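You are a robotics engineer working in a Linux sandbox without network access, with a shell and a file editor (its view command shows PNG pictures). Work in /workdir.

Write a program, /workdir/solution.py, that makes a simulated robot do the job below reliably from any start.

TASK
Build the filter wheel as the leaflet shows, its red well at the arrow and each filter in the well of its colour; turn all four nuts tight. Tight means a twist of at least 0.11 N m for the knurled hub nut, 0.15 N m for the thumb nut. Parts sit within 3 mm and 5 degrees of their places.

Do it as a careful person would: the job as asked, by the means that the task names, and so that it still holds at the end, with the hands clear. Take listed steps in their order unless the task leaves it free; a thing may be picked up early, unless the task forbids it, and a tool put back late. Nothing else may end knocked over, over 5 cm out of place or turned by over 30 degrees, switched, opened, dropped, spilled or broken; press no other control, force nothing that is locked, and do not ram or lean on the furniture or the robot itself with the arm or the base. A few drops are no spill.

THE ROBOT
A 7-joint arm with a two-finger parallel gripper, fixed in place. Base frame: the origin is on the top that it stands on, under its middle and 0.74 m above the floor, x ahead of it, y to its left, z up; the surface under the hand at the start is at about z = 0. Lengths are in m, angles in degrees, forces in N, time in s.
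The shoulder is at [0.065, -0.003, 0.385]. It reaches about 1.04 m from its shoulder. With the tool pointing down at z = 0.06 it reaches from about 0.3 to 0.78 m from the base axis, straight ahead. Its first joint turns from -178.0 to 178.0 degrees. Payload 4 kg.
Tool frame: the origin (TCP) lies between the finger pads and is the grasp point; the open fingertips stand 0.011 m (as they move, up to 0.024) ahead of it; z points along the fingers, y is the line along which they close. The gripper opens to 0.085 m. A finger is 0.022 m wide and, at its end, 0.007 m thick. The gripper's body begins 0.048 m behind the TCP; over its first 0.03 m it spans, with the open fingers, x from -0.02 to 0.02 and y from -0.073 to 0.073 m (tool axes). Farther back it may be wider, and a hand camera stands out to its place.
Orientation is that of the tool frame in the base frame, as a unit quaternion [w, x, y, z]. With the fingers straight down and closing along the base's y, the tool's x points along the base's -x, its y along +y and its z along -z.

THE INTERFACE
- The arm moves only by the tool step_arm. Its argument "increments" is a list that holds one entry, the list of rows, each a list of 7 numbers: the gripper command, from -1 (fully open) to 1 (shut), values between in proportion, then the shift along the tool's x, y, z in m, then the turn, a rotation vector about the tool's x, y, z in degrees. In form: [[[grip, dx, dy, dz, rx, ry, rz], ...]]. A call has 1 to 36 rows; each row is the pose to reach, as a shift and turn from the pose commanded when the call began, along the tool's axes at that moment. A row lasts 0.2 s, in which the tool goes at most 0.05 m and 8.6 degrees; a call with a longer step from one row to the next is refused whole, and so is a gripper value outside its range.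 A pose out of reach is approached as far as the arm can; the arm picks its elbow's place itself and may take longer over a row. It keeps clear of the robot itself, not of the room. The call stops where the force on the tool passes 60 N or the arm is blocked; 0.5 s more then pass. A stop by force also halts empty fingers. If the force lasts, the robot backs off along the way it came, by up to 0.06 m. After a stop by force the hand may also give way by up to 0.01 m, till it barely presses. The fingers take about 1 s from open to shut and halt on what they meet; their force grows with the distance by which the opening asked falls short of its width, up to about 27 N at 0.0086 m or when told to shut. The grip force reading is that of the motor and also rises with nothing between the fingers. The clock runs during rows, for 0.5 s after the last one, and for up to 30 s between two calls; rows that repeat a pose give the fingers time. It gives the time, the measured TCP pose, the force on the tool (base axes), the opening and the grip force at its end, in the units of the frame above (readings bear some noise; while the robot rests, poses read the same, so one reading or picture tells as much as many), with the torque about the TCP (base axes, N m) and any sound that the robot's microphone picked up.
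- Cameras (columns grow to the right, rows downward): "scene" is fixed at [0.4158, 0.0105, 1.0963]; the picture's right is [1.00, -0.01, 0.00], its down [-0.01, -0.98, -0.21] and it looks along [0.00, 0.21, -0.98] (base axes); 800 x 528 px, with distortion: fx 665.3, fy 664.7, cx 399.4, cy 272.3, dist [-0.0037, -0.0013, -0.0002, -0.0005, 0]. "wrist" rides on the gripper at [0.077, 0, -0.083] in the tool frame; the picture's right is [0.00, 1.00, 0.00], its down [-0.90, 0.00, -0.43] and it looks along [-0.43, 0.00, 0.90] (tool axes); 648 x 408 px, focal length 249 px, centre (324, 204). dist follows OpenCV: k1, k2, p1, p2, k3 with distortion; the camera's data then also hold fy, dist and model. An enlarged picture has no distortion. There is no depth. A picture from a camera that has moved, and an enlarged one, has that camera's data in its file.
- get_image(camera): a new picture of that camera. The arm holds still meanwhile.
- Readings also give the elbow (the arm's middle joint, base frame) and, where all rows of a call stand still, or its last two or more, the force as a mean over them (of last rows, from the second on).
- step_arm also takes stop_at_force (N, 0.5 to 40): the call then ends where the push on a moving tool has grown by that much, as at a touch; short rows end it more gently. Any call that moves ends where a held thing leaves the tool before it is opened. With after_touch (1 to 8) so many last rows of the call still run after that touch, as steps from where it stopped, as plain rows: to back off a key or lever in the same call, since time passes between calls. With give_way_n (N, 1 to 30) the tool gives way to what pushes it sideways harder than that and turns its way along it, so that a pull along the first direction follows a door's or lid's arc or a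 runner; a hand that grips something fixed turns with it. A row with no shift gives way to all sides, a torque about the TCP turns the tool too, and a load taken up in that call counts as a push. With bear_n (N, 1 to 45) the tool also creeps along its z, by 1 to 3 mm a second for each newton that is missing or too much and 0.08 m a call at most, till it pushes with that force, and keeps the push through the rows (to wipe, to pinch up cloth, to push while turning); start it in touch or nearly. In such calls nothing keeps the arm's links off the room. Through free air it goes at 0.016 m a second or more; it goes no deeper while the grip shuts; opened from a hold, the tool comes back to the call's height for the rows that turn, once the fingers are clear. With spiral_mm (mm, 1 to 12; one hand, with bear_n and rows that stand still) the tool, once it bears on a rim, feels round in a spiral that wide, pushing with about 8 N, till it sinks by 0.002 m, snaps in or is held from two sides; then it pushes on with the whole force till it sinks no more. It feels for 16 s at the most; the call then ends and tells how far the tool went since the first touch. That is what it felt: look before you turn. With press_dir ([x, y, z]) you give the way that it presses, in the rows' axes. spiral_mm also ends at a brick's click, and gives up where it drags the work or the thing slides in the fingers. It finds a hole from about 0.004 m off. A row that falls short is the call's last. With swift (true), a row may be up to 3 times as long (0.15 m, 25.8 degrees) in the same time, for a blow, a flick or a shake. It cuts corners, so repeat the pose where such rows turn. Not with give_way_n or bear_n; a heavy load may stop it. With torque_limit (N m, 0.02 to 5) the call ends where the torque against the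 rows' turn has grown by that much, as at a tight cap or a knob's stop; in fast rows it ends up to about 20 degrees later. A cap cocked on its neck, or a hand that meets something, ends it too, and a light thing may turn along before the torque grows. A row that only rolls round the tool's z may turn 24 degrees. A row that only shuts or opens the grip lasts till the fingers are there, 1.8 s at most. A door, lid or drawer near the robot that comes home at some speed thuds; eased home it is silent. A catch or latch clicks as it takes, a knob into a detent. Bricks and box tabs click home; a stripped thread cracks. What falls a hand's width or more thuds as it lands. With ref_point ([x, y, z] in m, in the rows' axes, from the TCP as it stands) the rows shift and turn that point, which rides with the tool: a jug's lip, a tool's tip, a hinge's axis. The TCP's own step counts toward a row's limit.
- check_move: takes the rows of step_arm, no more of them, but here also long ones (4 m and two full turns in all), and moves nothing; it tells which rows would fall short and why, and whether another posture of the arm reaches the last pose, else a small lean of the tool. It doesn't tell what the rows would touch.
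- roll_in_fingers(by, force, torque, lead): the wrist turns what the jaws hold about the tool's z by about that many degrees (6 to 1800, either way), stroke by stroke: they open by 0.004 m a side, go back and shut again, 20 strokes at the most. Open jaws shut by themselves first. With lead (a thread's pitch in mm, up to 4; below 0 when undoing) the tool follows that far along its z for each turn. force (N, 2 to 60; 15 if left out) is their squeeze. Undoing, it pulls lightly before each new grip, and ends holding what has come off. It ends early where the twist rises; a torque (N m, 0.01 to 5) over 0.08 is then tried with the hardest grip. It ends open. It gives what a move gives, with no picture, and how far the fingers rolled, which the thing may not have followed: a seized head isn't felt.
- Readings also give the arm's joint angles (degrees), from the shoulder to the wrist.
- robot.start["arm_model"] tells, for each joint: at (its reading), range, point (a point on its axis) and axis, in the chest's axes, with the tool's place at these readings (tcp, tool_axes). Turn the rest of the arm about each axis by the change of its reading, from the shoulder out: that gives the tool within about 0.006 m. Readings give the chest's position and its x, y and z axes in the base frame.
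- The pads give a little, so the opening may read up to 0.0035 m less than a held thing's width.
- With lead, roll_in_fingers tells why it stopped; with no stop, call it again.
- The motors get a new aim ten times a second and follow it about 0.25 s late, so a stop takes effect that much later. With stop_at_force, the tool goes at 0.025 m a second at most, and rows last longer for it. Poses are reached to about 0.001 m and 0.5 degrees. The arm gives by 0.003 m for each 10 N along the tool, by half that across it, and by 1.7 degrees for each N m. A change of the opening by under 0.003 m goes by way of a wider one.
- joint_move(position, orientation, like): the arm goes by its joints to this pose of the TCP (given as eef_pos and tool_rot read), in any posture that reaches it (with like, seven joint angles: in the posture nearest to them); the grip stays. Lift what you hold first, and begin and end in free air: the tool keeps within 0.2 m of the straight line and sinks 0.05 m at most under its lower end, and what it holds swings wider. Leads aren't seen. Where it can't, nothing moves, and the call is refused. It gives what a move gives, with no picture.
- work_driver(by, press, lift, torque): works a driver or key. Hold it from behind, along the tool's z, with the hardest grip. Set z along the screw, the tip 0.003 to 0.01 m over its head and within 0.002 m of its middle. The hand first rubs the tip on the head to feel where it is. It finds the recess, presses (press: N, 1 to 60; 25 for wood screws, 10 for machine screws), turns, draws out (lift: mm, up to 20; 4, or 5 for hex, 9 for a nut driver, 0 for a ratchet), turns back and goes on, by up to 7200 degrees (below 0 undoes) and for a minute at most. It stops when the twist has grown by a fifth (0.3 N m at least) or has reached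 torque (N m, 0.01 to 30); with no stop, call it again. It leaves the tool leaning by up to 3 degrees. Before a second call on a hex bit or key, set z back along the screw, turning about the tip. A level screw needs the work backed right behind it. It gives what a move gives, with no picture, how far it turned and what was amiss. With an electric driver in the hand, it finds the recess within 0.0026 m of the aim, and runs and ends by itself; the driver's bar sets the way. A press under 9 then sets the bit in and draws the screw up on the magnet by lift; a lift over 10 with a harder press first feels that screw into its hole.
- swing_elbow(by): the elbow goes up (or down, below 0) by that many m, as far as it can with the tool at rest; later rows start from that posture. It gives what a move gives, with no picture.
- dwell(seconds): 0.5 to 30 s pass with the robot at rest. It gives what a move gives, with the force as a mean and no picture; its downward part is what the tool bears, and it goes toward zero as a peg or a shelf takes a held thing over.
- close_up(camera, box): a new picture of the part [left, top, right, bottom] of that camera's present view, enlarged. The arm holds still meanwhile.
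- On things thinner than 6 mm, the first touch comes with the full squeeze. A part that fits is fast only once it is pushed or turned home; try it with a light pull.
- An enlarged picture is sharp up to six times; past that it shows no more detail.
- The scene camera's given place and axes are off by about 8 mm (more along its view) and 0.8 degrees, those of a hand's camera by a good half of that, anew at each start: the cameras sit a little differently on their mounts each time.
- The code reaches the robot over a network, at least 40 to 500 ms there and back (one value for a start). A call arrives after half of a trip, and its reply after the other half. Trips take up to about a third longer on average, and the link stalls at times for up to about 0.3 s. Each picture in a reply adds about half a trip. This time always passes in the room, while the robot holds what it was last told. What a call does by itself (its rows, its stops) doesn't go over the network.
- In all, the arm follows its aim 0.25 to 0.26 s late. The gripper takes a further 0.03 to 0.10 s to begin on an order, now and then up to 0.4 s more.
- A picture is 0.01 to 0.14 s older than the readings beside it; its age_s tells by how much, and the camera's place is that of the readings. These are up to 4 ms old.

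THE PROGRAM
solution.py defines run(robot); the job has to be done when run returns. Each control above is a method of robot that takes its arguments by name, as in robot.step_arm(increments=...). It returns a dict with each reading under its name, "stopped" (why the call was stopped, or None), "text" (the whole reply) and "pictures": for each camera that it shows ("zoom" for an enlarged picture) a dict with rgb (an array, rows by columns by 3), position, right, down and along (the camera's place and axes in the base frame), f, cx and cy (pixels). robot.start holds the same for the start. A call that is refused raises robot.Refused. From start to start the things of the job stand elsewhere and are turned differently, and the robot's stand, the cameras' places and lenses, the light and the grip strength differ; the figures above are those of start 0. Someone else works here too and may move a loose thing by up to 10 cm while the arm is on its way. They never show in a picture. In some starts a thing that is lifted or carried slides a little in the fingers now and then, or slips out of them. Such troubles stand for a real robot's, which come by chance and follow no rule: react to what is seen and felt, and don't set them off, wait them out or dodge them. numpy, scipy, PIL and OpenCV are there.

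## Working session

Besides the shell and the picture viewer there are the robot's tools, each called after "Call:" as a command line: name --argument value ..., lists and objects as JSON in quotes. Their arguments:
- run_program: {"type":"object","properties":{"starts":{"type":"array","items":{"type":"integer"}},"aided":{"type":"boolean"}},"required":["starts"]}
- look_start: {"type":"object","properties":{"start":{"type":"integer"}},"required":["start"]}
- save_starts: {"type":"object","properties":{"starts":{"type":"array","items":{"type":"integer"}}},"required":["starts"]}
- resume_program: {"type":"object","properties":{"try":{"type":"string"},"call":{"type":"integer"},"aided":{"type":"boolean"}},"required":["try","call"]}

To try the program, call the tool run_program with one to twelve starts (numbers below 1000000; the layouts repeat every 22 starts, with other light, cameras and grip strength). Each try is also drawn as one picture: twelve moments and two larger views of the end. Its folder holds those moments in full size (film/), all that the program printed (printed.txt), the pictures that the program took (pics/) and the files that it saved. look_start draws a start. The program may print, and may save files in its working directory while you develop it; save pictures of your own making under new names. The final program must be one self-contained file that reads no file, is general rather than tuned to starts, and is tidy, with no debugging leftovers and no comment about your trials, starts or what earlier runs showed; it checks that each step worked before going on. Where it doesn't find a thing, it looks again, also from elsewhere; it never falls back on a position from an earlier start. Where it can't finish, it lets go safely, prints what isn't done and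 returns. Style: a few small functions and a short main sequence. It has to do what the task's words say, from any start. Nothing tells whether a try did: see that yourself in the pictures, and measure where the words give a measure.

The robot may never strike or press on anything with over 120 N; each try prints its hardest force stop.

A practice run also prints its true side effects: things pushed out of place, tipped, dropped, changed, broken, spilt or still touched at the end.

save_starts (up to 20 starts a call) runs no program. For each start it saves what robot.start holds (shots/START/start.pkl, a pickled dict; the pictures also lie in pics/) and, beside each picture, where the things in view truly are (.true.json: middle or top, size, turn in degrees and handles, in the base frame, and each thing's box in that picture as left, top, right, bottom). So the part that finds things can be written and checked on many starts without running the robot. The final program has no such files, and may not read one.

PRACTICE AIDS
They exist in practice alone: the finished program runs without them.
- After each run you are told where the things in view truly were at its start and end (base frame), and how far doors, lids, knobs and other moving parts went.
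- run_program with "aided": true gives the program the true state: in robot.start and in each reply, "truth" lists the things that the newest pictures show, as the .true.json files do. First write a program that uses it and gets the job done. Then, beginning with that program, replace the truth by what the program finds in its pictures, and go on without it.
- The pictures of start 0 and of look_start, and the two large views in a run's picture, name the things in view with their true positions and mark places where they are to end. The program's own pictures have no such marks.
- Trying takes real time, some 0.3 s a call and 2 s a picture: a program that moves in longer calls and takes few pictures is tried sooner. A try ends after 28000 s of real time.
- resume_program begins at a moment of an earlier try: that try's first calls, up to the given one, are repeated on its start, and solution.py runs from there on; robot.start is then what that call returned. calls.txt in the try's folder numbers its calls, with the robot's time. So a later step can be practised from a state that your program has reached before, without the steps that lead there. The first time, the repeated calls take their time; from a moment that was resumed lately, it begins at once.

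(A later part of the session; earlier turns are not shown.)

```bash
cd /workdir; for d in runs/016_*; do echo == $d $(grep DONE $d/log.txt | tail -1); grep -h -e '>>>' -e STOP -e HEARD -e SEARCH -e 'NOT THERE' -e CANNOT $d/log.txt | cut -c1-150 | head -24; grep -h TORQUE $d/log.txt | sed 's/.*TORQUE//; s/stopped in//; s/: the.*//' | tr '\n' ';'; echo; done
```

```text
== runs/016_start102 [749/246] DONE thumb nut 1650.6 real 2694 cpu 186
[96/37]   STOP stopped in row 1: the held thing left the tool; the commanded pose is now the measured one 0.0
[96/37] >>> green cell: a move ended short (stopped in row 1: the held thing left the tool; the commanded pose is now the measured one) 175.9 [0.642 0
[137/52] >>> yellow cell: it slid in the fingers 230.9 [0.487 0.284 0.119] 0.0274
[427/141]   STOP stopped in row 1: the held thing left the tool; the commanded pose is now the measured one 0.0002
[427/141] >>> thumb nut: a move ended short (stopped in row 1: the held thing left the tool; the commanded pose is now the measured one) 845.0 [0.65  
[435/144] NOT THERE Thing(kind='thumb nut', pose=array([0.65 , 0.039, 0.   ]), colour='yellow', score=0.8358615636825562)
[463/152]   STOP stopped in row 1: the held thing left the tool; the commanded pose is now the measured one 0.0
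[463/152] >>> thumb nut: a move ended short (stopped in row 1: the held thing left the tool; the commanded pose is now the measured one) 895.3 [0.629 
[471/155] NOT THERE Thing(kind='thumb nut', pose=array([0.629, 0.393, 0.   ]), colour='yellow', score=0.8211020827293396)
[512/168] >>> thumb nut: it slid in the fingers 1133.3 [0.374 0.252 0.114] 0.0213
[539/176] >>> thumb nut: a move ended short (None) 1188.4 [0.369 0.246 0.134] 0.021
[574/186] >>> thumb nut: it does not go in 1239.0 [0.37  0.25  0.139] 0.021
[589/191] >>> thumb nut: it is no longer where it was seen 1258.2 [0.286 0.24  0.049] 0.0329
[600/196] >>> thumb nut: it is no longer where it was seen 1270.2 [0.287 0.242 0.046] 0.0329
[631/206] >>> thumb nut: it does not go in 1312.4 [0.371 0.247 0.141] 0.0211
[665/216] >>> thumb nut: it does not go in 1360.0 [0.371 0.249 0.139] 0.0213
[685/222]   STOP stopped in row 1: the held thing left the tool; the commanded pose is now the measured one 0.0
[685/222] >>> thumb nut: a move ended short (stopped in row 1: the held thing left the tool; the commanded pose is now the measured one) 1386.6 [0.287
[693/225] NOT THERE Thing(kind='thumb nut', pose=array([0.287, 0.241, 0.151]), colour='yellow', score=0.7596532106399536)
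[693/225] SEARCH [0.265 0.216 0.   ]
[696/226] SEARCH None
[752/247] NOT THERE Thing(kind='thumb nut', pose=array([0.257, 0.336, 0.   ]), colour='yellow', score=0.4431268274784088)
[752/247] SEARCH [0.242 0.309 0.   ]
[755/248] SEARCH None
 0.16 None; 0.2 None; 0.2 None;
== runs/016_start103 [548/195] DONE thumb nut 1555.3 real 2712 cpu 183
[44/21] SEARCH [0.42  0.006 0.   ]
[47/22] SEARCH None
[57/31] SEARCH [0.303 0.176 0.   ]
[88/40]   STOP stopped in row 1: the held thing left the tool; the commanded pose is now the measured one 0.0
[88/40] >>> wheel: a move ended short (stopped in row 1: the held thing left the tool; the commanded pose is now the measured one) 159.9 [0.267 0.259 
[189/74]   STOP stopped in row 2: the held thing left the tool; the commanded pose is now the measured one 0.0
[189/74] >>> white cell: a move ended short (stopped in row 2: the held thing left the tool; the commanded pose is now the measured one) 304.6 [ 0.466
[197/77] NOT THERE Thing(kind='cell', pose=array([ 0.463, -0.284,  0.978]), colour='white', score=0.8048059308963323)
[282/106] SEARCH [0.421 0.006 0.   ]
[285/107] SEARCH None
[295/116] SEARCH [0.303 0.176 0.   ]
[298/117] SEARCH [0.158 0.283 0.   ]
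[301/118] SEARCH [0.36  0.004 0.   ]
[390/144] SEARCH [0.327 0.013 0.   ]
[393/145] SEARCH None
[403/154] SEARCH [0.303 0.176 0.   ]
[406/155] SEARCH [0.158 0.283 0.   ]
[548/195] >>> The filter wheel is built.
 0.16  row 4; 0.2 None; 0.2 None; 0.2 None;
== runs/016_start104 [536/175] DONE thumb nut 1446.1 real 2572 cpu 149
[42/21]   STOP stopped in row 3: it sank and bears again, or is held from two sides; the commanded pose is now the measured one 0.0214
[97/39] >>> yellow cell: it is no longer where it was seen 151.4 [0.503 0.454 0.05 ] 0.0385
[104/42] NOT THERE Thing(kind='cell', pose=array([0.504, 0.454, 0.   ]), colour='yellow', score=0.8483212071498974)
[315/106] >>> spacer: a move ended short (None) 626.1 [0.461 0.371 0.134] 0.0147
[496/158] SEARCH [0.39  0.235 0.   ]
[499/159] SEARCH None
[536/175] >>> The filter wheel is built.
 0.16 None; 0.2 None; 0.2 None; 0.2 None;
== runs/016_start105 [532/186] DONE thumb nut 1058.9 real 1899 cpu 182
[104/39] SEARCH [0.402 0.169 0.   ]
[107/40] SEARCH None
[177/67] >>> red cell: it is no longer where it was seen 276.7 [0.549 0.293 0.049] 0.0384
[188/72] >>> red cell: it is no longer where it was seen 287.9 [0.549 0.293 0.048] 0.0377
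[409/141] SEARCH [0.319 0.15  0.   ]
[412/142] SEARCH None
[457/162]   STOP stopped in row 1: the held thing left the tool; the commanded pose is now the measured one 0.0
[457/162] >>> thumb nut: a move ended short (stopped in row 1: the held thing left the tool; the commanded pose is now the measured one) 812.5 [0.767 
[465/165] NOT THERE Thing(kind='thumb nut', pose=array([0.769, 0.292, 0.   ]), colour='yellow', score=0.8402538299560547)
[477/169]   STOP stopped in row 1: the held thing left the tool; the commanded pose is now the measured one 0.0
[477/169] >>> thumb nut: a move ended short (stopped in row 1: the held thing left the tool; the commanded pose is now the measured one) 830.8 [0.724 
[485/172] NOT THERE Thing(kind='thumb nut', pose=array([ 0.725,  0.158, -0.114]), colour='yellow', score=0.8262442350387573)
[497/176]   STOP stopped in row 2: the held thing left the tool; the commanded pose is now the measured one 0.0
[497/176] >>> thumb nut: a move ended short (stopped in row 2: the held thing left the tool; the commanded pose is now the measured one) 848.6 [0.652 
[505/179] NOT THERE Thing(kind='thumb nut', pose=array([0.654, 0.113, 0.571]), colour='yellow', score=0.8257479071617126)
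[532/186] SEARCH [0.462 0.196 0.   ]
[535/187] SEARCH None
[548/197] NOT THERE Thing(kind='thumb nut', pose=array([0.658, 0.282, 0.   ]), colour='yellow', score=0.4248568117618561)
[548/197] SEARCH [0.173 0.278 0.   ]
[551/198] SEARCH [-0.007  0.292  0.   ]
[554/199] SEARCH [0.312 0.163 0.   ]
[557/200] SEARCH [ 0.36  -0.011  0.   ]
[560/201] SEARCH [ 0.61 -0.02  0.  ]
[563/202] SEARCH [0.574 0.196 0.   ]
 0.16  row 3; 0.2 None;
== runs/016_start106 [508/172] DONE thumb nut 1563.6 real 2745 cpu 181
[21/14] SEARCH [ 0.498 -0.02   0.   ]
[24/15] SEARCH None
[34/24] SEARCH [0.31  0.165 0.   ]
[37/25] SEARCH [0.17  0.279 0.   ]
[40/26] SEARCH [ 0.36  -0.008  0.   ]
[161/63] SEARCH [ 0.447 -0.05   0.   ]
[429/146]   STOP stopped in row 3: it sank and bears again, or is held from two sides; the commanded pose is now the measured one 0.0211
[469/155] NOT THERE Thing(kind='thumb nut', pose=array([0.25 , 0.096, 0.   ]), colour='white', score=0.455060750246048)
[469/155] SEARCH [0.244 0.087 0.   ]
[472/156] SEARCH None
[508/172] >>> The filter wheel is built.
 0.16 None; 0.2 None; 0.2 None; 0.2 None;
== runs/016_start107 [360/120] DONE cover 702.0 real 1212 cpu 95
[241/84]   STOP stopped in row 3: it sank and bears again, or is held from two sides; the commanded pose is now the measured one 0.0241
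[311/105]   STOP stopped in row 3: it sank and bears again, or is held from two sides; the commanded pose is now the measured one 0.0149
[373/124]   STOP stopped in row 1: the held thing left the tool; the commanded pose is now the measured one 0.0001
[373/124] >>> thumb nut: a move ended short (stopped in row 1: the held thing left the tool; the commanded pose is now the measured one) 718.8 [0.85  
[381/127] NOT THERE Thing(kind='thumb nut', pose=array([0.855, 0.202, 0.018]), colour='yellow', score=0.7895834445953369)
[420/139] >>> thumb nut: it slid in the fingers 772.7 [0.386 0.393 0.115] 0.0213
[435/144] >>> thumb nut: it is no longer where it was seen 791.0 [0.444 0.462 0.045] 0.0335
[463/152] >>> Stopped at the thumb nut: the nut did not run down and come tight. Not done: thumb nut, thumb nut, thumb nut
 0.16 None;
== runs/016_start108 [480/153] DONE thumb nut 1166.6 real 2123 cpu 129
[146/56] >>> white cell: it slid in the fingers 223.1 [0.41  0.268 0.119] 0.0277
[210/76]   STOP stopped in row 2: the held thing left the tool; the commanded pose is now the measured one 0.0
[210/76] >>> blue cell: stopped in row 2: the held thing left the tool; the commanded pose is now the measured one 302.5 [0.684 0.271 0.042] 0.0
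[352/118]   STOP stopped in row 3: it sank and bears again, or is held from two sides; the commanded pose is now the measured one 0.0149
[493/157]   STOP stopped in row 1: the held thing left the tool; the commanded pose is now the measured one 0.0003
[493/157] >>> thumb nut: a move ended short (stopped in row 1: the held thing left the tool; the commanded pose is now the measured one) 1182.2 [0.78 
[501/160] NOT THERE Thing(kind='thumb nut', pose=array([ 0.783,  0.17 , -0.01 ]), colour='yellow', score=0.8589076995849609)
[532/170] >>> thumb nut: it slid in the fingers 1223.0 [0.526 0.234 0.117] 0.0227
[567/180] >>> thumb nut: it does not go in 1266.9 [0.524 0.235 0.139] 0.0221
[601/190] >>> thumb nut: it does not go in 1307.1 [0.526 0.236 0.14 ] 0.0214
[616/195] >>> thumb nut: it is no longer where it was seen 1323.5 [0.595 0.273 0.047] 0.0334
[630/201] >>> thumb nut: the fingers missed it 1336.6 [0.595 0.271 0.028] 0.0212
[641/206] >>> thumb nut: it is no longer where it was seen 1346.8 [0.596 0.272 0.046] 0.0327
[652/211] >>> thumb nut: it is no longer where it was seen 1357.8 [0.595 0.272 0.047] 0.0325
[681/221] >>> thumb nut: it does not go in 1392.0 [0.525 0.236 0.141] 0.0229
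[715/231] >>> thumb nut: it does not go in 1434.0 [0.526 0.234 0.139] 0.0228
[730/236] >>> thumb nut: it is no longer where it was seen 1451.0 [0.596 0.27  0.046] 0.0326
[761/246] >>> thumb nut: it does not go in 1487.4 [0.523 0.235 0.139] 0.0212
[763/248] >>> Stopped at the thumb nut: it failed again and again. Not done: thumb nut
 0.16 None; 0.2 None; 0.2 None;
== runs/016_start109 [534/174] DONE thumb nut 1365.6 real 2352 cpu 142
[36/18]   STOP stopped in row 6: the held thing left the tool; the commanded pose is now the measured one 0.0001
[36/18] >>> bush: a move ended short (stopped in row 6: the held thing left the tool; the commanded pose is now the measured one) 86.1 [0.416 0.078 0.
[44/21] NOT THERE Thing(kind='bush', pose=array([ 0.415,  0.078, -9.67 ]), colour='orange', score=0.8085504174232483)
[159/57]   HEARD heard: thud
[159/57]   STOP stopped in row 8: the held thing left the tool; the commanded pose is now the measured one 0.0001
[159/57] >>> red cell: a move ended short (stopped in row 8: the held thing left the tool; the commanded pose is now the measured one) 268.3 [0.532 0.
[166/60] NOT THERE Thing(kind='cell', pose=array([ 0.533,  0.218, 32.079]), colour='red', score=0.788156411980006)
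[194/70] >>> white cell: it is no longer where it was seen 320.0 [0.261 0.15  0.048] 0.0385
[201/73] NOT THERE Thing(kind='cell', pose=array([0.261, 0.15 , 0.   ]), colour='white', score=0.8428002667843072)
[216/79] >>> white cell: it slid in the fingers 350.7 [0.412 0.218 0.12 ] 0.0273
[330/116]   STOP stopped in row 3: it sank and bears again, or is held from two sides; the commanded pose is now the measured one 0.024
[500/164]   STOP stopped in row 1: the held thing left the tool; the commanded pose is now the measured one 0.0003
[500/164] >>> thumb nut: a move ended short (stopped in row 1: the held thing left the tool; the commanded pose is now the measured one) 1150.5 [0.661
[508/167] NOT THERE Thing(kind='thumb nut', pose=array([ 0.661,  0.34 , -0.   ]), colour='yellow', score=0.8111346364021301)
[549/180] >>> thumb nut: it slid in the fingers 1387.1 [0.525 0.183 0.118] 0.0222
[584/190] >>> thumb nut: it does not go in 1436.2 [0.524 0.183 0.14 ] 0.0212
[607/198] >>> thumb nut: it slid in the fingers 1466.4 [0.525 0.183 0.117] 0.0213
[625/204] >>> thumb nut: the fingers missed it 1491.0 [0.604 0.172 0.028] 0.021
[656/214] >>> thumb nut: it does not go in 1533.3 [0.525 0.183 0.14 ] 0.0228
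[671/219] >>> thumb nut: it is no longer where it was seen 1553.8 [0.591 0.208 0.047] 0.0328
[682/224] >>> thumb nut: it is no longer where it was seen 1566.8 [0.59  0.208 0.047] 0.0325
[693/229] >>> thumb nut: it is no longer where it was seen 1579.6 [0.592 0.209 0.047] 0.033
[712/237] >>> thumb nut: it slid in the fingers 1603.0 [0.525 0.183 0.116] 0.0228
[736/245] >>> thumb nut: it slid in the fingers 1635.6 [0.527 0.183 0.116] 0.0213
 0.16 None; 0.2 None; 0.2 None;
== runs/016_start111 [475/149] DONE thumb nut 1434.4 real 2491 cpu 128
[475/149] >>> The filter wheel is built.
 0.16 None; 0.2 None; 0.2 None; 0.2 None;
== runs/016_start112
[22/14] SEARCH [0.51  0.001 0.   ]
[25/15] SEARCH None
[35/24] SEARCH [0.305 0.173 0.   ]
[38/25] SEARCH [0.161 0.282 0.   ]
[41/26] SEARCH [0.36  0.002 0.   ]
[44/27] SEARCH [ 0.307 -0.171  0.   ]
[47/28] SEARCH [ 0.512 -0.313  0.   ]
[50/29] SEARCH [ 0.599 -0.111  0.   ]
[53/30] SEARCH [0.509 0.318 0.   ]
[56/31] SEARCH [0.373 0.452 0.   ]
[59/32] SEARCH [ 0.837 -0.064  0.   ]
[62/33] SEARCH [ 0.769 -0.326  0.   ]
[65/34] >>> Stopped at the bush: it is nowhere to be found. Not done: bush, wheel, green cell, yellow cell, red cell, white cell, purple cell, blue ce

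== runs/016_start113 [458/146] DONE thumb nut 1326.6 real 2327 cpu 125
[275/95]   STOP stopped in row 3: it sank and bears again, or is held from two sides; the commanded pose is now the measured one 0.0161
[458/146] >>> The filter wheel is built.
 0.16  row 3; 0.2  row 14; 0.2 None; 0.2 None;
== runs/016_start114 [499/161] DONE thumb nut 1235.8 real 2154 cpu 134
[145/56] >>> white cell: it slid in the fingers 226.9 [0.413 0.268 0.121] 0.0273
[181/68] >>> purple cell: it is no longer where it was seen 273.6 [0.839 0.437 0.045] 0.038
[188/71] NOT THERE Thing(kind='cell', pose=array([0.849, 0.441, 0.   ]), colour='purple', score=0.8434664011001587)
[425/141]   STOP stopped in row 1: the held thing left the tool; the commanded pose is now the measured one 0.0001
[425/141] >>> thumb nut: stopped in row 1: the held thing left the tool; the commanded pose is now the measured one 782.0 [0.618 0.217 0.046] 0.0001
[502/162] NOT THERE Thing(kind='thumb nut', pose=array([ 0.621,  0.218, 10.129]), colour='yellow', score=0.8171576261520386)
[529/170]   STOP stopped in row 3: it sank and bears again, or is held from two sides; the commanded pose is now the measured one 0.0213
[530/170] >>> thumb nut: it does not go in 1276.9 [0.524 0.235 0.141] 0.0213
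[553/178] >>> thumb nut: it slid in the fingers 1303.6 [0.523 0.235 0.116] 0.0214
[568/183] >>> thumb nut: it is no longer where it was seen 1320.0 [0.596 0.271 0.046] 0.0333
[598/193]   STOP stopped in row 3: it sank and bears again, or is held from two sides; the commanded pose is now the measured one 0.021
[599/193] >>> thumb nut: it does not go in 1357.4 [0.526 0.234 0.14 ] 0.021
[634/203] >>> thumb nut: it does not go in 1401.8 [0.525 0.235 0.14 ] 0.0213
[658/211] >>> thumb nut: it slid in the fingers 1429.8 [0.526 0.234 0.116] 0.021
[673/216] >>> thumb nut: it is no longer where it was seen 1447.9 [0.596 0.269 0.047] 0.0332
[692/224] >>> thumb nut: it slid in the fingers 1467.3 [0.525 0.235 0.116] 0.0208
[711/230] >>> thumb nut: the fingers missed it 1490.3 [0.596 0.271 0.029] 0.0212
[730/238] >>> thumb nut: it slid in the fingers 1510.1 [0.525 0.235 0.114] 0.0227
[766/248] >>> thumb nut: it does not go in 1555.1 [0.525 0.234 0.14 ] 0.0227
[781/253] >>> thumb nut: it is no longer where it was seen 1572.4 [0.597 0.27  0.048] 0.0329
[783/255] >>> Stopped at the thumb nut: it failed again and again. Not done: thumb nut
 0.16 None; 0.2 None; 0.2 None;
```

```bash
cd /workdir && wc -l src/*.py && cat src/a_model.py src/b_vision.py
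```

```text
  126 src/a_model.py
  395 src/b_vision.py
  224 src/c_arm.py
  189 src/d_table.py
  382 src/e_task.py
   52 src/z_debug.py
 1368 total
"""Builds the filter wheel model: finds the parts, stacks them as the leaflet shows, tightens the nuts.

Lengths are in metres and angles in degrees unless a name says otherwise.
"""
import copy
from dataclasses import dataclass

import cv2
import numpy as np
from scipy import ndimage
from scipy.optimize import least_squares
from scipy.spatial.transform import Rotation

MM = 0.001
UP = np.array([0.0, 0.0, 1.0])


# ------------------------------------------------------------------ the kit

@dataclass(frozen=True)
class Kind:
    """Shape of a kind of part, in mm."""
    radius: float       # of its footprint
    height: float
    rings: tuple        # (radius, height) of the round edges seen from above
    face: tuple         # (radius, height) at which its colour shows
    colours: tuple
    grip: tuple         # width between the pads, and height of the fingertips over its foot


CELL_COLOURS = ('green', 'yellow', 'red', 'white', 'purple', 'blue')
KINDS = {
    'bush': Kind(11, 12, ((10.7, 12), (7.0, 12)), (9, 12), ('orange', 'yellow'), (22, 3)),
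    'wheel': Kind(64, 18, ((64, 9), (12.8, 18)), (24, 9), ('black',), (26, 11)),
    'cell': Kind(14, 15, ((13.8, 15), (11.2, 15)), (12.5, 15), CELL_COLOURS, (28, 8)),
    'disc': Kind(33, 13, ((33, 3), (12.6, 13), (6.5, 13)), (9.5, 13), ('white',), (25.5, 5)),
    'hub nut': Kind(13, 12, ((12.6, 12), (3.7, 12)), (9, 12), ('red',), (26, 3)),
    'spacer': Kind(8, 37.4, ((7.7, 37.4), (3.8, 37.4)), (6, 37.4), ('white',), (16, 22)),
    'cover': Kind(21.4, 18.4, ((21.4, 18.4), (16.4, 18.4)), (19, 18.4), ('black',), (42.5, 8.5)),
    'thumb nut': Kind(11.5, 13, ((11.2, 13), (3.7, 13)), (9, 13), ('yellow', 'orange', 'white'), (23, 4)),
}

KEYED = ('wheel', 'cover')     # the parts whose yaw matters

# The base's frame has its origin under the spindle, and the arrow on its -y axis.
BASE_TOP = 16 * MM
BASE_HALF = np.array([94.55, 93.1]) * MM
BASE_MIDDLE = np.array([0, 1.6, 0]) * MM
SENSOR = np.array([0, -43.9, 16.9]) * MM
POSTS = np.array([[0, 78, 0], [-75, -55, 0], [75, -55, 0]]) * MM
WELL_ANGLES = {'red': -90, 'yellow': -30, 'green': 30, 'blue': 90, 'purple': 150, 'white': 210}
WELL_CIRCLE = 44 * MM
WHEEL_SEAT = 28 * MM
COVER_MIDDLE, COVER_HALF = np.array([0, 11, 0]) * MM, np.array([87.9, 79]) * MM
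COVER_CORNERS = COVER_MIDDLE + np.array([[-1, -1, 0], [1, -1, 0], [1, 1, 0], [-1, 1, 0]]) * np.r_[COVER_HALF, 0]
BOARD_WIDTH, BOARD_LENGTH, BOARD_LEAN = 0.412, 0.296, 30.7


# ------------------------------------------------------------------ geometry

def wrap(angle):
    return (angle + 180) % 360 - 180


def unit(angle):
    """Level unit vectors at these headings."""
    a = np.radians(angle)
    return np.stack([np.cos(a), np.sin(a), 0 * a], -1)


def bearing(vector):
    return np.degrees(np.arctan2(vector[1], vector[0]))


def apart(a, b):
    """Distance on the table."""
    return np.linalg.norm(np.asarray(a)[..., :2] - np.asarray(b)[..., :2], axis=-1)


def turned(vectors, yaw):
    yaw = np.asarray(yaw, float)[..., None] if np.ndim(yaw) else yaw
    v = np.asarray(vectors, float)
    return v[..., :1] * unit(yaw) + v[..., 1:2] * unit(yaw + 90) + v[..., 2:] * UP


def placed(points, pose):
    """Points of a thing's own frame at the pose (x, y, yaw), or at each of many poses."""
    pose = np.asarray(pose, float)
    origin = pose * [1, 1, 0]
    return turned(points, pose[..., 2]) + (origin[:, None] if pose.ndim > 1 else origin)


def ring(centre, radius, count=40):
    """A level circle as an edge: its points and its direction at each."""
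    angles = np.arange(count) * 360 / count
    return np.stack([np.asarray(centre) + radius * unit(angles), unit(angles + 90)])


def line(a, b, count=24):
    a, b = np.asarray(a, float), np.asarray(b, float)
    return np.stack([np.linspace(a, b, count), np.tile((b - a) / np.linalg.norm(b - a), (count, 1))])


def polygon(corners, count):
    return joined(line(corners[i - 1], corners[i], count) for i in range(len(corners)))


def joined(edges):
    return np.concatenate(list(edges), 1)


def edges_at(edges, pose):
    return placed(edges[0], pose), turned(edges[1], np.asarray(pose)[..., 2])


def best_of(score, *ranges):
    """Grid search: the best combination of values from the ranges, and its score."""
    grid = np.stack(np.meshgrid(*ranges, indexing='ij'), -1).reshape(-1, len(ranges))
    scores = np.concatenate([score(chunk) for chunk in np.array_split(grid, len(grid) // 2000 + 1)])
    return grid[np.argmax(scores)], scores.max()


def span(middle, half, step):
    count = round(half / step)
    return middle + step * np.arange(-count, count + 1)


# ------------------------------------------------------------------ pictures

class Picture:
    """An undistorted picture and the pose of its camera."""

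    def __init__(self, raw, position, mount=np.zeros(6)):
        self.rgb = raw['rgb'].astype(np.float32)
        self.focal, self.centre = raw['f'], np.array([raw['cx'], raw['cy']]) - 0.5
        axes = np.stack([raw['right'], raw['down'], raw['along']], 1)
        self.given = np.array(position, float), Rotation.from_matrix(axes).as_matrix()
        self.tensor = None
        self.correct(mount)

    def correct(self, mount):
        """Applies the camera's mounting error: a shift and a turn (radians) in its own axes."""
        position, axes = self.given
        self.position = position + axes @ mount[:3]
        self.axes = axes @ Rotation.from_rotvec(mount[3:6]).as_matrix()

    def project(self, points):
        local = (points - self.position) @ self.axes
        return local[..., :2] / np.maximum(local[..., 2:], 1e-3) * self.focal + self.centre

    def on_level(self, pixels, z):
        rays = np.insert((np.asarray(pixels) - self.centre) / self.focal, 2, 1, -1) @ self.axes.T
        return self.position + rays * (z - self.position[2]) / np.minimum(rays[..., 2:], -0.1)

    def shows(self, points, border=3):
        pixels = self.project(points)
        return np.all((pixels > border) & (pixels < np.array(self.rgb.shape[1::-1]) - border), -1)

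    def sample(self, points, image=None):
        return lookup(self.rgb if image is None else image, self.project(points))

    def pixel_size(self, point):
        return np.linalg.norm(point - self.position) / self.focal

    def normals(self, points, directions):
        step = self.project(points + 0.1 * MM * directions) - self.project(points)
        step /= np.linalg.norm(step, axis=-1, keepdims=True) + 1e-12
        return step[..., ::-1] * [1, -1]

    def edge_score(self, points, directions):
        """From 0 to 1: how well the picture's edges follow these ones."""
        if self.tensor is None:
            self.tensor = edge_tensor(self.rgb, 1.0)
        n, t = self.normals(points, directions), self.sample(points, self.tensor)
        agree = t[..., 0] * (n[..., 0] ** 2 - n[..., 1] ** 2) + t[..., 1] * 2 * n[..., 0] * n[..., 1]
        return agree.mean(-1)

    def nearest_edges(self, points, directions, reach):
        """The strongest edge within reach of each point: its pixel, its normal and a weight."""
        pixels, normals = self.project(points), self.normals(points, directions)
        size = self.pixel_size(points.mean(0))
        offsets = span(0, max(2, reach / size) + 1, 0.25)
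        across = pixels[:, None] + offsets[:, None] * normals[:, None]
        along = normals[:, None, ::-1] * [1, -1]
        profile = np.mean([lookup(self.rgb, across + k * along) for k in (-1, 0, 1)], 0)
        slope = np.linalg.norm(ndimage.gaussian_filter1d(profile, 3, axis=1, order=1), axis=2) * 4
        peak = slope[:, 1:-1].argmax(1) + 1
        before, top, after = (slope[np.arange(len(peak)), peak + k] for k in (-1, 0, 1))
        shift = offsets[peak] + np.clip(0.125 * (after - before) / np.maximum(2 * top - before - after, 1e-6), -0.2, 0.2)
        found = (peak > 3) & (peak < len(offsets) - 4) & (top > 2.5) & self.shows(points)
        return pixels + shift[:, None] * normals, normals, found * size / MM

    def blue_only(self):
        """The same view with nothing but how much bluer than red each pixel is."""
        other = copy.copy(self)
        other.rgb = np.dstack([0.3 * (self.rgb[..., 2] - self.rgb[..., 0])] * 3)
        return other


def lookup(image, pixels):
    """The image's values at these pixels, 0 outside it."""
    flat = np.clip(pixels.reshape(-1, 2), -9, 9999).astype(np.float32)
    padded = np.resize(flat, (len(flat) // 1024 + 1, 1024, 2))
    values = cv2.remap(image, padded, None, cv2.INTER_LINEAR)
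    return values.reshape((-1,) + image.shape[2:])[:len(flat)].reshape(pixels.shape[:-1] + image.shape[2:])


def edge_tensor(rgb, blur):
    """Cosine and sine of twice each pixel's edge normal, faded out where the contrast is faint."""
    image = cv2.GaussianBlur(np.log(rgb + 40), (0, 0), blur)
    gx, gy = cv2.Sobel(image, -1, 1, 0) / 8, cv2.Sobel(image, -1, 0, 1) / 8
    xx, xy, yy = (gx * gx).sum(2), (gx * gy).sum(2), (gy * gy).sum(2)
    return np.dstack([xx - yy, 2 * xy]) / (cv2.dilate(xx + yy, np.ones((3, 3))) * 0.8 + 0.02 ** 2)[..., None]


def fit(pictures, model, guess, scale, reaches):
    """Refines the parameters of model(parameters, picture) -> edges till these lie on the pictures' edges.

    Gives the parameters, and for each edge point whether a picture's edge runs through it.
    """
    values = np.array(guess, float)
    for reach in reaches:
        seen = [picture.nearest_edges(*model(values, picture), reach) for picture in pictures]

        def misses(trial):
            parts = []
            for picture, (pixels, normals, weights) in zip(pictures, seen):
                points = model(trial, picture)[0]
                parts.append(((picture.project(points) - pixels) * normals).sum(1) * weights)
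            return np.concatenate(parts + [0.02 * (trial - guess) / scale])

        result = least_squares(misses, values, loss='cauchy', f_scale=reach / MM / 4, x_scale=scale, max_nfev=15)
        values = result.x
    used = np.concatenate([weights for _, _, weights in seen]) > 0
    return values, used & (np.abs(result.fun[:len(used)]) < 0.5)


# ------------------------------------------------------------------ finding things

@dataclass(eq=False)
class Thing:
    kind: str
    pose: np.ndarray    # x, y, yaw
    colour: str
    score: float


@dataclass
class Sighting:
    """How a part differs from where it should be, as a hand with this heading sees it."""
    heading: float
    score: float
    ahead: float        # mm
    aside: float        # mm
    turn: float = 0.0
    pitch: float = 0.0

    @property
    def change(self):
        """Of the pose (x, y, yaw)."""
        return turned([self.ahead, self.aside, 0], self.heading) * MM + UP * self.turn

    def agrees(self, within):
        return self.score > 0.25 and np.hypot(self.ahead, self.aside) < within and abs(self.turn) < 4.5


def colour_name(samples, table):
    """Names the colour of a face from its samples, balanced against the table's grey."""
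    shade = np.median(samples.reshape(-1, 3), 0) / np.maximum(table, 1)
    hue, saturation, value = cv2.cvtColor(np.float32([[shade]]), cv2.COLOR_RGB2HSV)[0, 0]
    if saturation < 0.3 or value < 0.25:
        return 'black' if value < 0.5 else 'white'
    names = ('red', 'orange', 'yellow', 'green', 'blue', 'purple', 'red')
    return names[np.searchsorted([15, 35, 80, 180, 250, 325], hue)]


def table_colour(picture, point):
    around = joined(ring(point * [1, 1, 0], radius) for radius in (0.025, 0.05, 0.08, 0.11))[0]
    samples = picture.sample(around[picture.shows(around)])
    grey = samples[np.ptp(samples, axis=1) < 0.3 * samples.max(1, initial=1)]
    bright = grey[grey.sum(1) >= np.median(grey.sum(1))] if len(grey) else np.full((1, 3), 170.0)
    return np.median(bright, 0)


def ring_kernels(radius, step):
    """Two kernels that sum an edge tensor round a circle."""
    offsets = span(0, radius + 3 * step, step)
    x, y = np.meshgrid(offsets, offsets)
    weight = np.exp(-0.5 * ((np.hypot(x, y) - radius) / (0.6 * step)) ** 2)
    angle = 2 * np.arctan2(y, x)
    return np.float32([np.cos(angle), np.sin(angle)]) * weight / weight.sum()


def well_place(colour):
    return WELL_CIRCLE * unit(WELL_ANGLES[colour])


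def part_edges(kind):
    """The edges that a part shows from any side, in its own frame."""
    edges = [ring(UP * z * MM, radius * MM) for radius, z in KINDS[kind].rings]
    if kind == 'wheel':
        edges += [ring(well_place(colour) + UP * 9.3 * MM, 19.3 * MM, 24) for colour in WELL_ANGLES]
    if kind == 'cover':
        edges += [ring(SENSOR * [1, 1, 0] + UP * 13.4 * MM, radius * MM) for radius in (16.4, 12.7)]
    return joined(edges)


def silhouette(edge, eye, foot, top, outer=True):
    """The outline of a wall along an anticlockwise edge: its foot (mm) where it faces the eye, else its top."""
    points, directions = edge
    facing = ((np.cross(directions, UP) * (eye - points)).sum(1) > 0) == outer
    return np.stack([points + UP * MM * np.where(facing, foot, top)[:, None], directions])


def close_edges(kind, eye):
    """The edges that a part shows to an eye close by, both in its own frame."""
    if kind == 'spacer':
        return joined(ring(UP * KINDS[kind].height * MM, radius * MM) for radius in (7.5, 4.4))
    if kind == 'cover':
        tubes = ((np.zeros(3), (21.4, 16.4), 18.4), (SENSOR * [1, 1, 0], (16.4, 12.7), 13.4))
        return joined([silhouette(polygon(COVER_CORNERS, 30), eye, 0, 5.8)]
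                      + [silhouette(ring(centre, radius * MM), eye, 6.5, top, radius == radii[0])
                         for centre, radii, top in tubes for radius in radii])
    return part_edges(kind)


def flank_edges(picture, point, radius, height):
    """The two sides of an upright cylinder as this picture sees them."""
    across = radius * unit(bearing(picture.position - point) + 90)
    return joined(line(point + side, point + side + UP * height, 12) for side in (across, -across))


def wheel_yaw(picture, point, z=9.3 * MM):
    """The wheel's yaw, from the colours of the rings round its wells."""
    tints = {'red': (2, -1, -1), 'yellow': (1, 1, -2), 'green': (-1, 2, -1), 'blue': (-1.5, -0.5, 2), 'purple': (1, -2, 1)}
    points = joined(ring(well_place(colour) + UP * z, 17.4 * MM, 16) for colour in tints)[0]
    wanted = np.repeat(list(tints.values()), 16, 0)
    return best_of(lambda poses: (picture.sample(placed(points, poses)) * wanted).sum((1, 2)),
                   [point[0]], [point[1]], np.arange(-180, 180, 1.5))[0][2]


def examine(picture, name, point, score):
    """Checks a ring pattern against the rest of that kind's looks. Gives the Thing, or None."""
    kind, pose = KINDS[name], point.copy()
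    face = ring(point + UP * kind.face[1] * MM, kind.face[0] * MM)[0]
    if not picture.shows(face).all():
        return None
    table = table_colour(picture, point)
    colour = colour_name(picture.sample(face), table)
    if colour not in kind.colours:
        return None
    if name == 'wheel':
        pose[2] = wheel_yaw(picture, point)
    if name in KEYED:
        yaws = span(pose[2], 3 if name == 'wheel' else 180, 1)
        pose, score = best_of(lambda poses: picture.edge_score(*edges_at(part_edges(name), poses)),
                              [point[0]], [point[1]], yaws)
    if name == 'cell':
        score -= 0.4 * max(0, *(picture.edge_score(*ring(point + UP * 12 * MM, bore * MM)) for bore in (3.7, 7)))
    if name == 'spacer':
        score = 0.7 * score + 0.3 * picture.edge_score(*flank_edges(picture, point, 8 * MM, 30 * MM))
    if name == 'thumb nut' and colour == 'white':
        rim = ring(point + UP * 9 * MM, 11.5 * MM)[0]
        rim = rim[np.argsort(apart(rim, picture.position))[:10]]
        if colour_name(picture.sample(rim), table) not in ('yellow', 'orange'):
            return None
    return Thing(name, pose, colour, float(score))


def find_parts(picture, middle, half, names=tuple(KINDS), step=1.0 * MM):
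    """All that looks like a part of these kinds within a square of the table."""
    corners = picture.on_level(np.array([[0, 0], [0, 1], [1, 0], [1, 1]]) * picture.rgb.shape[1::-1], 0.01)
    low = np.maximum(corners.min(0)[:2], middle[:2] - half)
    high = np.minimum(corners.max(0)[:2], middle[:2] + half)
    if np.any(high - low < 0.03):
        return []
    x, y = np.meshgrid(np.arange(low[0], high[0], step), np.arange(low[1], high[1], step))
    ground = np.dstack([x, y, 0 * x])
    smooth = cv2.GaussianBlur(picture.rgb, (0, 0), 0.4 * step / picture.pixel_size(ground.mean((0, 1))))
    tensors, things = {}, []
    for name in names:
        rings, score = KINDS[name].rings, 0
        for radius, z in rings:
            if z not in tensors:
                tensors[z] = edge_tensor(picture.sample(ground + UP * z * MM, smooth), 0.6)
            for plane, kernel in zip(cv2.split(tensors[z]), ring_kernels(radius * MM, step)):
                score = score + cv2.filter2D(plane, -1, kernel, borderType=cv2.BORDER_CONSTANT) / len(rings)
        peaks = (score > 0.3) & (score == cv2.dilate(score, np.ones((15, 15))))
        things += [examine(picture, name, point, value) for point, value in zip(ground[peaks], score[peaks])]
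    return [thing for thing in things if thing and thing.score > 0.33]


def distinct(things):
    """Keeps the best reading of each spot; a large part wins over the rings that it bears."""
    kept = []
    for thing in sorted(things, key=lambda t: -t.score - 0.3 * (t.kind in KEYED and t.score > 0.45)):
        if all(apart(thing.pose, other.pose) > 0.9 * MM * (KINDS[other.kind].radius + 8) for other in kept):
            kept.append(thing)
    return kept


def sight(picture, kind, foot, yaw, sideways=3.2):
    """Compares a part that the hand camera sees from close by with the place where its foot should be."""
    heading, top = bearing(picture.given[1][:, 0]) + 90, UP * KINDS[kind].height * MM
    points, directions = (turned(part, yaw) for part in close_edges(kind, turned(picture.position - foot, -yaw)))
    shown = picture.shows(points + foot)

    def edges(ahead, aside, turn=0, pitch=0):
        spin = Rotation.from_rotvec(UP * turn + unit(heading + 90) * pitch, degrees=True).as_matrix()
        return (points[shown] - top) @ spin.T + top + foot + turned([ahead, aside, 0], heading) * MM, directions[shown] @ spin.T

    def score(grid):
        return np.array([picture.edge_score(*edges(*row)) for row in grid])

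    if shown.mean() < 0.3:
        return Sighting(heading, 0, 0, 0)
    rough, _ = best_of(score, span(0, 8, 0.4), span(0, sideways, 0.4))
    if kind in KEYED:
        rough, _ = best_of(score, [rough[0]], [rough[1]], span(0, 8, 0.25))
        rough, _ = best_of(score, span(rough[0], 2, 0.4), [rough[1]], span(rough[2], 0.5, 0.5), span(0, 10, 2))
    values, _ = fit([picture], lambda values, _: edges(*values), rough, np.ones(len(rough)), [0.9 * MM, 0.5 * MM])
    return Sighting(heading, score([values])[0], *values)


def base_edges(picture, pose):
    """The sensor's rim and the top edges of the plate, but for those whose side faces the camera."""
    eye = turned(picture.position - pose * [1, 1, 0], -pose[2]) - BASE_MIDDLE
    edges = [ring(SENSOR, 11.8 * MM)]
    for axis in (0, 1):
        for sign in (-1, 1):
            if sign * eye[axis] < BASE_HALF[axis]:
                middle = BASE_MIDDLE + UP * BASE_TOP + sign * BASE_HALF[axis] * np.eye(3)[axis]
                edges.append(line(middle - 0.08 * np.eye(3)[1 - axis], middle + 0.08 * np.eye(3)[1 - axis], 30))
    return joined(edges)


def blueness(picture):
    red, green, blue = cv2.split(picture.rgb)
    return (blue - red) / (blue + red + 30)


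def find_base(picture, middle, half, yaw=None, step=2 * MM):
    """The base's pose from its blue plate, or None. The dark sensor tells which way it faces, unless a yaw is known."""
    x, y = np.meshgrid(span(middle[0], half, step), span(middle[1], half, step))
    blue = blueness(picture)
    mask = np.uint8(picture.sample(np.dstack([x, y, 0 * x + BASE_TOP]), blue) > 0.38)
    for outline in cv2.findContours(mask, cv2.RETR_EXTERNAL, cv2.CHAIN_APPROX_NONE)[0]:
        (column, row), sides, angle = cv2.minAreaRect(outline)
        if all(abs(side * step - 0.192) < 0.016 for side in sides):
            centre = np.array([x[0, 0] + column * step, y[0, 0] + row * step, 0])
            poses = np.array([centre - turned(BASE_MIDDLE, turn) + UP * turn for turn in wrap(angle + np.arange(4) * 90)])
            if yaw is not None:
                return poses[np.argmin(np.abs(wrap(poses[:, 2] - yaw)))]
            sensor = picture.sample(placed(ring(SENSOR, 7 * MM)[0], poses), blue).mean(1)
            if np.sort(sensor)[0] < 0.7 * np.sort(sensor)[2]:
                return poses[np.argmin(sensor)]
    return None


def on_board(across, up):
    """Points of the leaflet's board, in a frame at the middle of its foot with y to the back."""
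    across, up = np.broadcast_arrays(across, up)
    lean = np.radians(BOARD_LEAN)
    return np.stack([across, up * np.sin(lean), up * np.cos(lean) + 4 * MM], -1).reshape(-1, 3)


def find_leaflet(picture, base):
    """The pose of the leaflet's board: a printed rectangle with plain surroundings, facing the base."""
    grey = np.log(picture.rgb.min(2) + 40)
    busy = cv2.GaussianBlur(np.float32(cv2.morphologyEx(grey, cv2.MORPH_GRADIENT, np.ones((3, 3))) > 0.2), (0, 0), 2)
    half = BOARD_WIDTH / 2
    inside = on_board(*np.meshgrid(np.linspace(0.02 - half, half - 0.02, 13), np.linspace(0.02, 0.26, 9)))
    around = np.concatenate([on_board(np.linspace(-half, half, 20), -0.02)]
                            + [on_board(side * (half + 0.02), np.linspace(0, 0.28, 10)) for side in (-1, 1)])

    def poses_of(grid):
        return base * [1, 1, 0] + grid[:, :1] * unit(grid[:, 2]) + grid[:, 1:2] * unit(grid[:, 2] + 90) + grid[:, 2:] * UP

    def printed(grid):
        poses = poses_of(grid)
        return picture.sample(placed(inside, poses), busy).mean(1) - picture.sample(placed(around, poses), busy).mean(1)

    rough = poses_of(best_of(printed, span(0, 0.24, 0.02), span(0.3, 0.18, 0.015), np.arange(-180, 180, 5))[0][None])[0]
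    outline = joined([line(*on_board([-half, half], 0), 40)]
                     + [line(*on_board(across, [0, 0.27]), 16) for across in (-half, half)])
    return best_of(lambda poses: picture.edge_score(*edges_at(outline, poses)),
                   span(rough[0], 0.05, 3 * MM), span(rough[1], 0.05, 3 * MM), span(rough[2], 15, 0.8))


def behind_board(picture, leaflet, point):
    """Whether the line of sight to a point of the table passes through the leaflet."""
    half = BOARD_WIDTH / 2 + 0.005
    corners = placed(on_board([-half, half, half, -half], [0, 0, BOARD_LENGTH, BOARD_LENGTH]), leaflet)
    shadow = picture.position + (corners - picture.position) * picture.position[2] / np.maximum(
        picture.position[2] - corners[:, 2:], 0.01)
    return cv2.pointPolygonTest(np.float32(shadow[:, :2]), tuple(point[:2].tolist()), False) > 0


def calibrate(pictures, base):
    """From several views of the base: the hand camera's mounting error, the base's pose and the table's level."""
    edges = {picture.blue_only(): base_edges(picture, base) for picture in pictures}

    def model(values, picture):
        picture.correct(values[:6])
        points, directions = edges_at(edges[picture], values[6:9])
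        return points + UP * values[9], directions

    values, matched = fit(list(edges), model, np.r_[np.zeros(6), base, 0], np.r_[[MM] * 8, 0.3, 0.2 * MM],
                          np.array([14, 10, 6, 3, 1.5, 0.8, 0.5]) * MM)
    return values[:6], values[6:9], values[9], matched.mean()


def refine_base(picture, guess):
    """The base's exact pose, or None where too little of its outline matches, lengthwise or crosswise."""
    edges = base_edges(picture, guess)
    pose, matched = fit([picture.blue_only()], lambda values, _: edges_at(edges, values), guess,
                        np.array([MM, MM, 1]), np.array([6, 3, 1.5, 0.7]) * MM)
    support = (edges[1][matched, :2] ** 2).sum(0)
    log('  base', (pose - guess) * [1e3, 1e3, 1], support)
    return pose if support.min() > 14 else None
```

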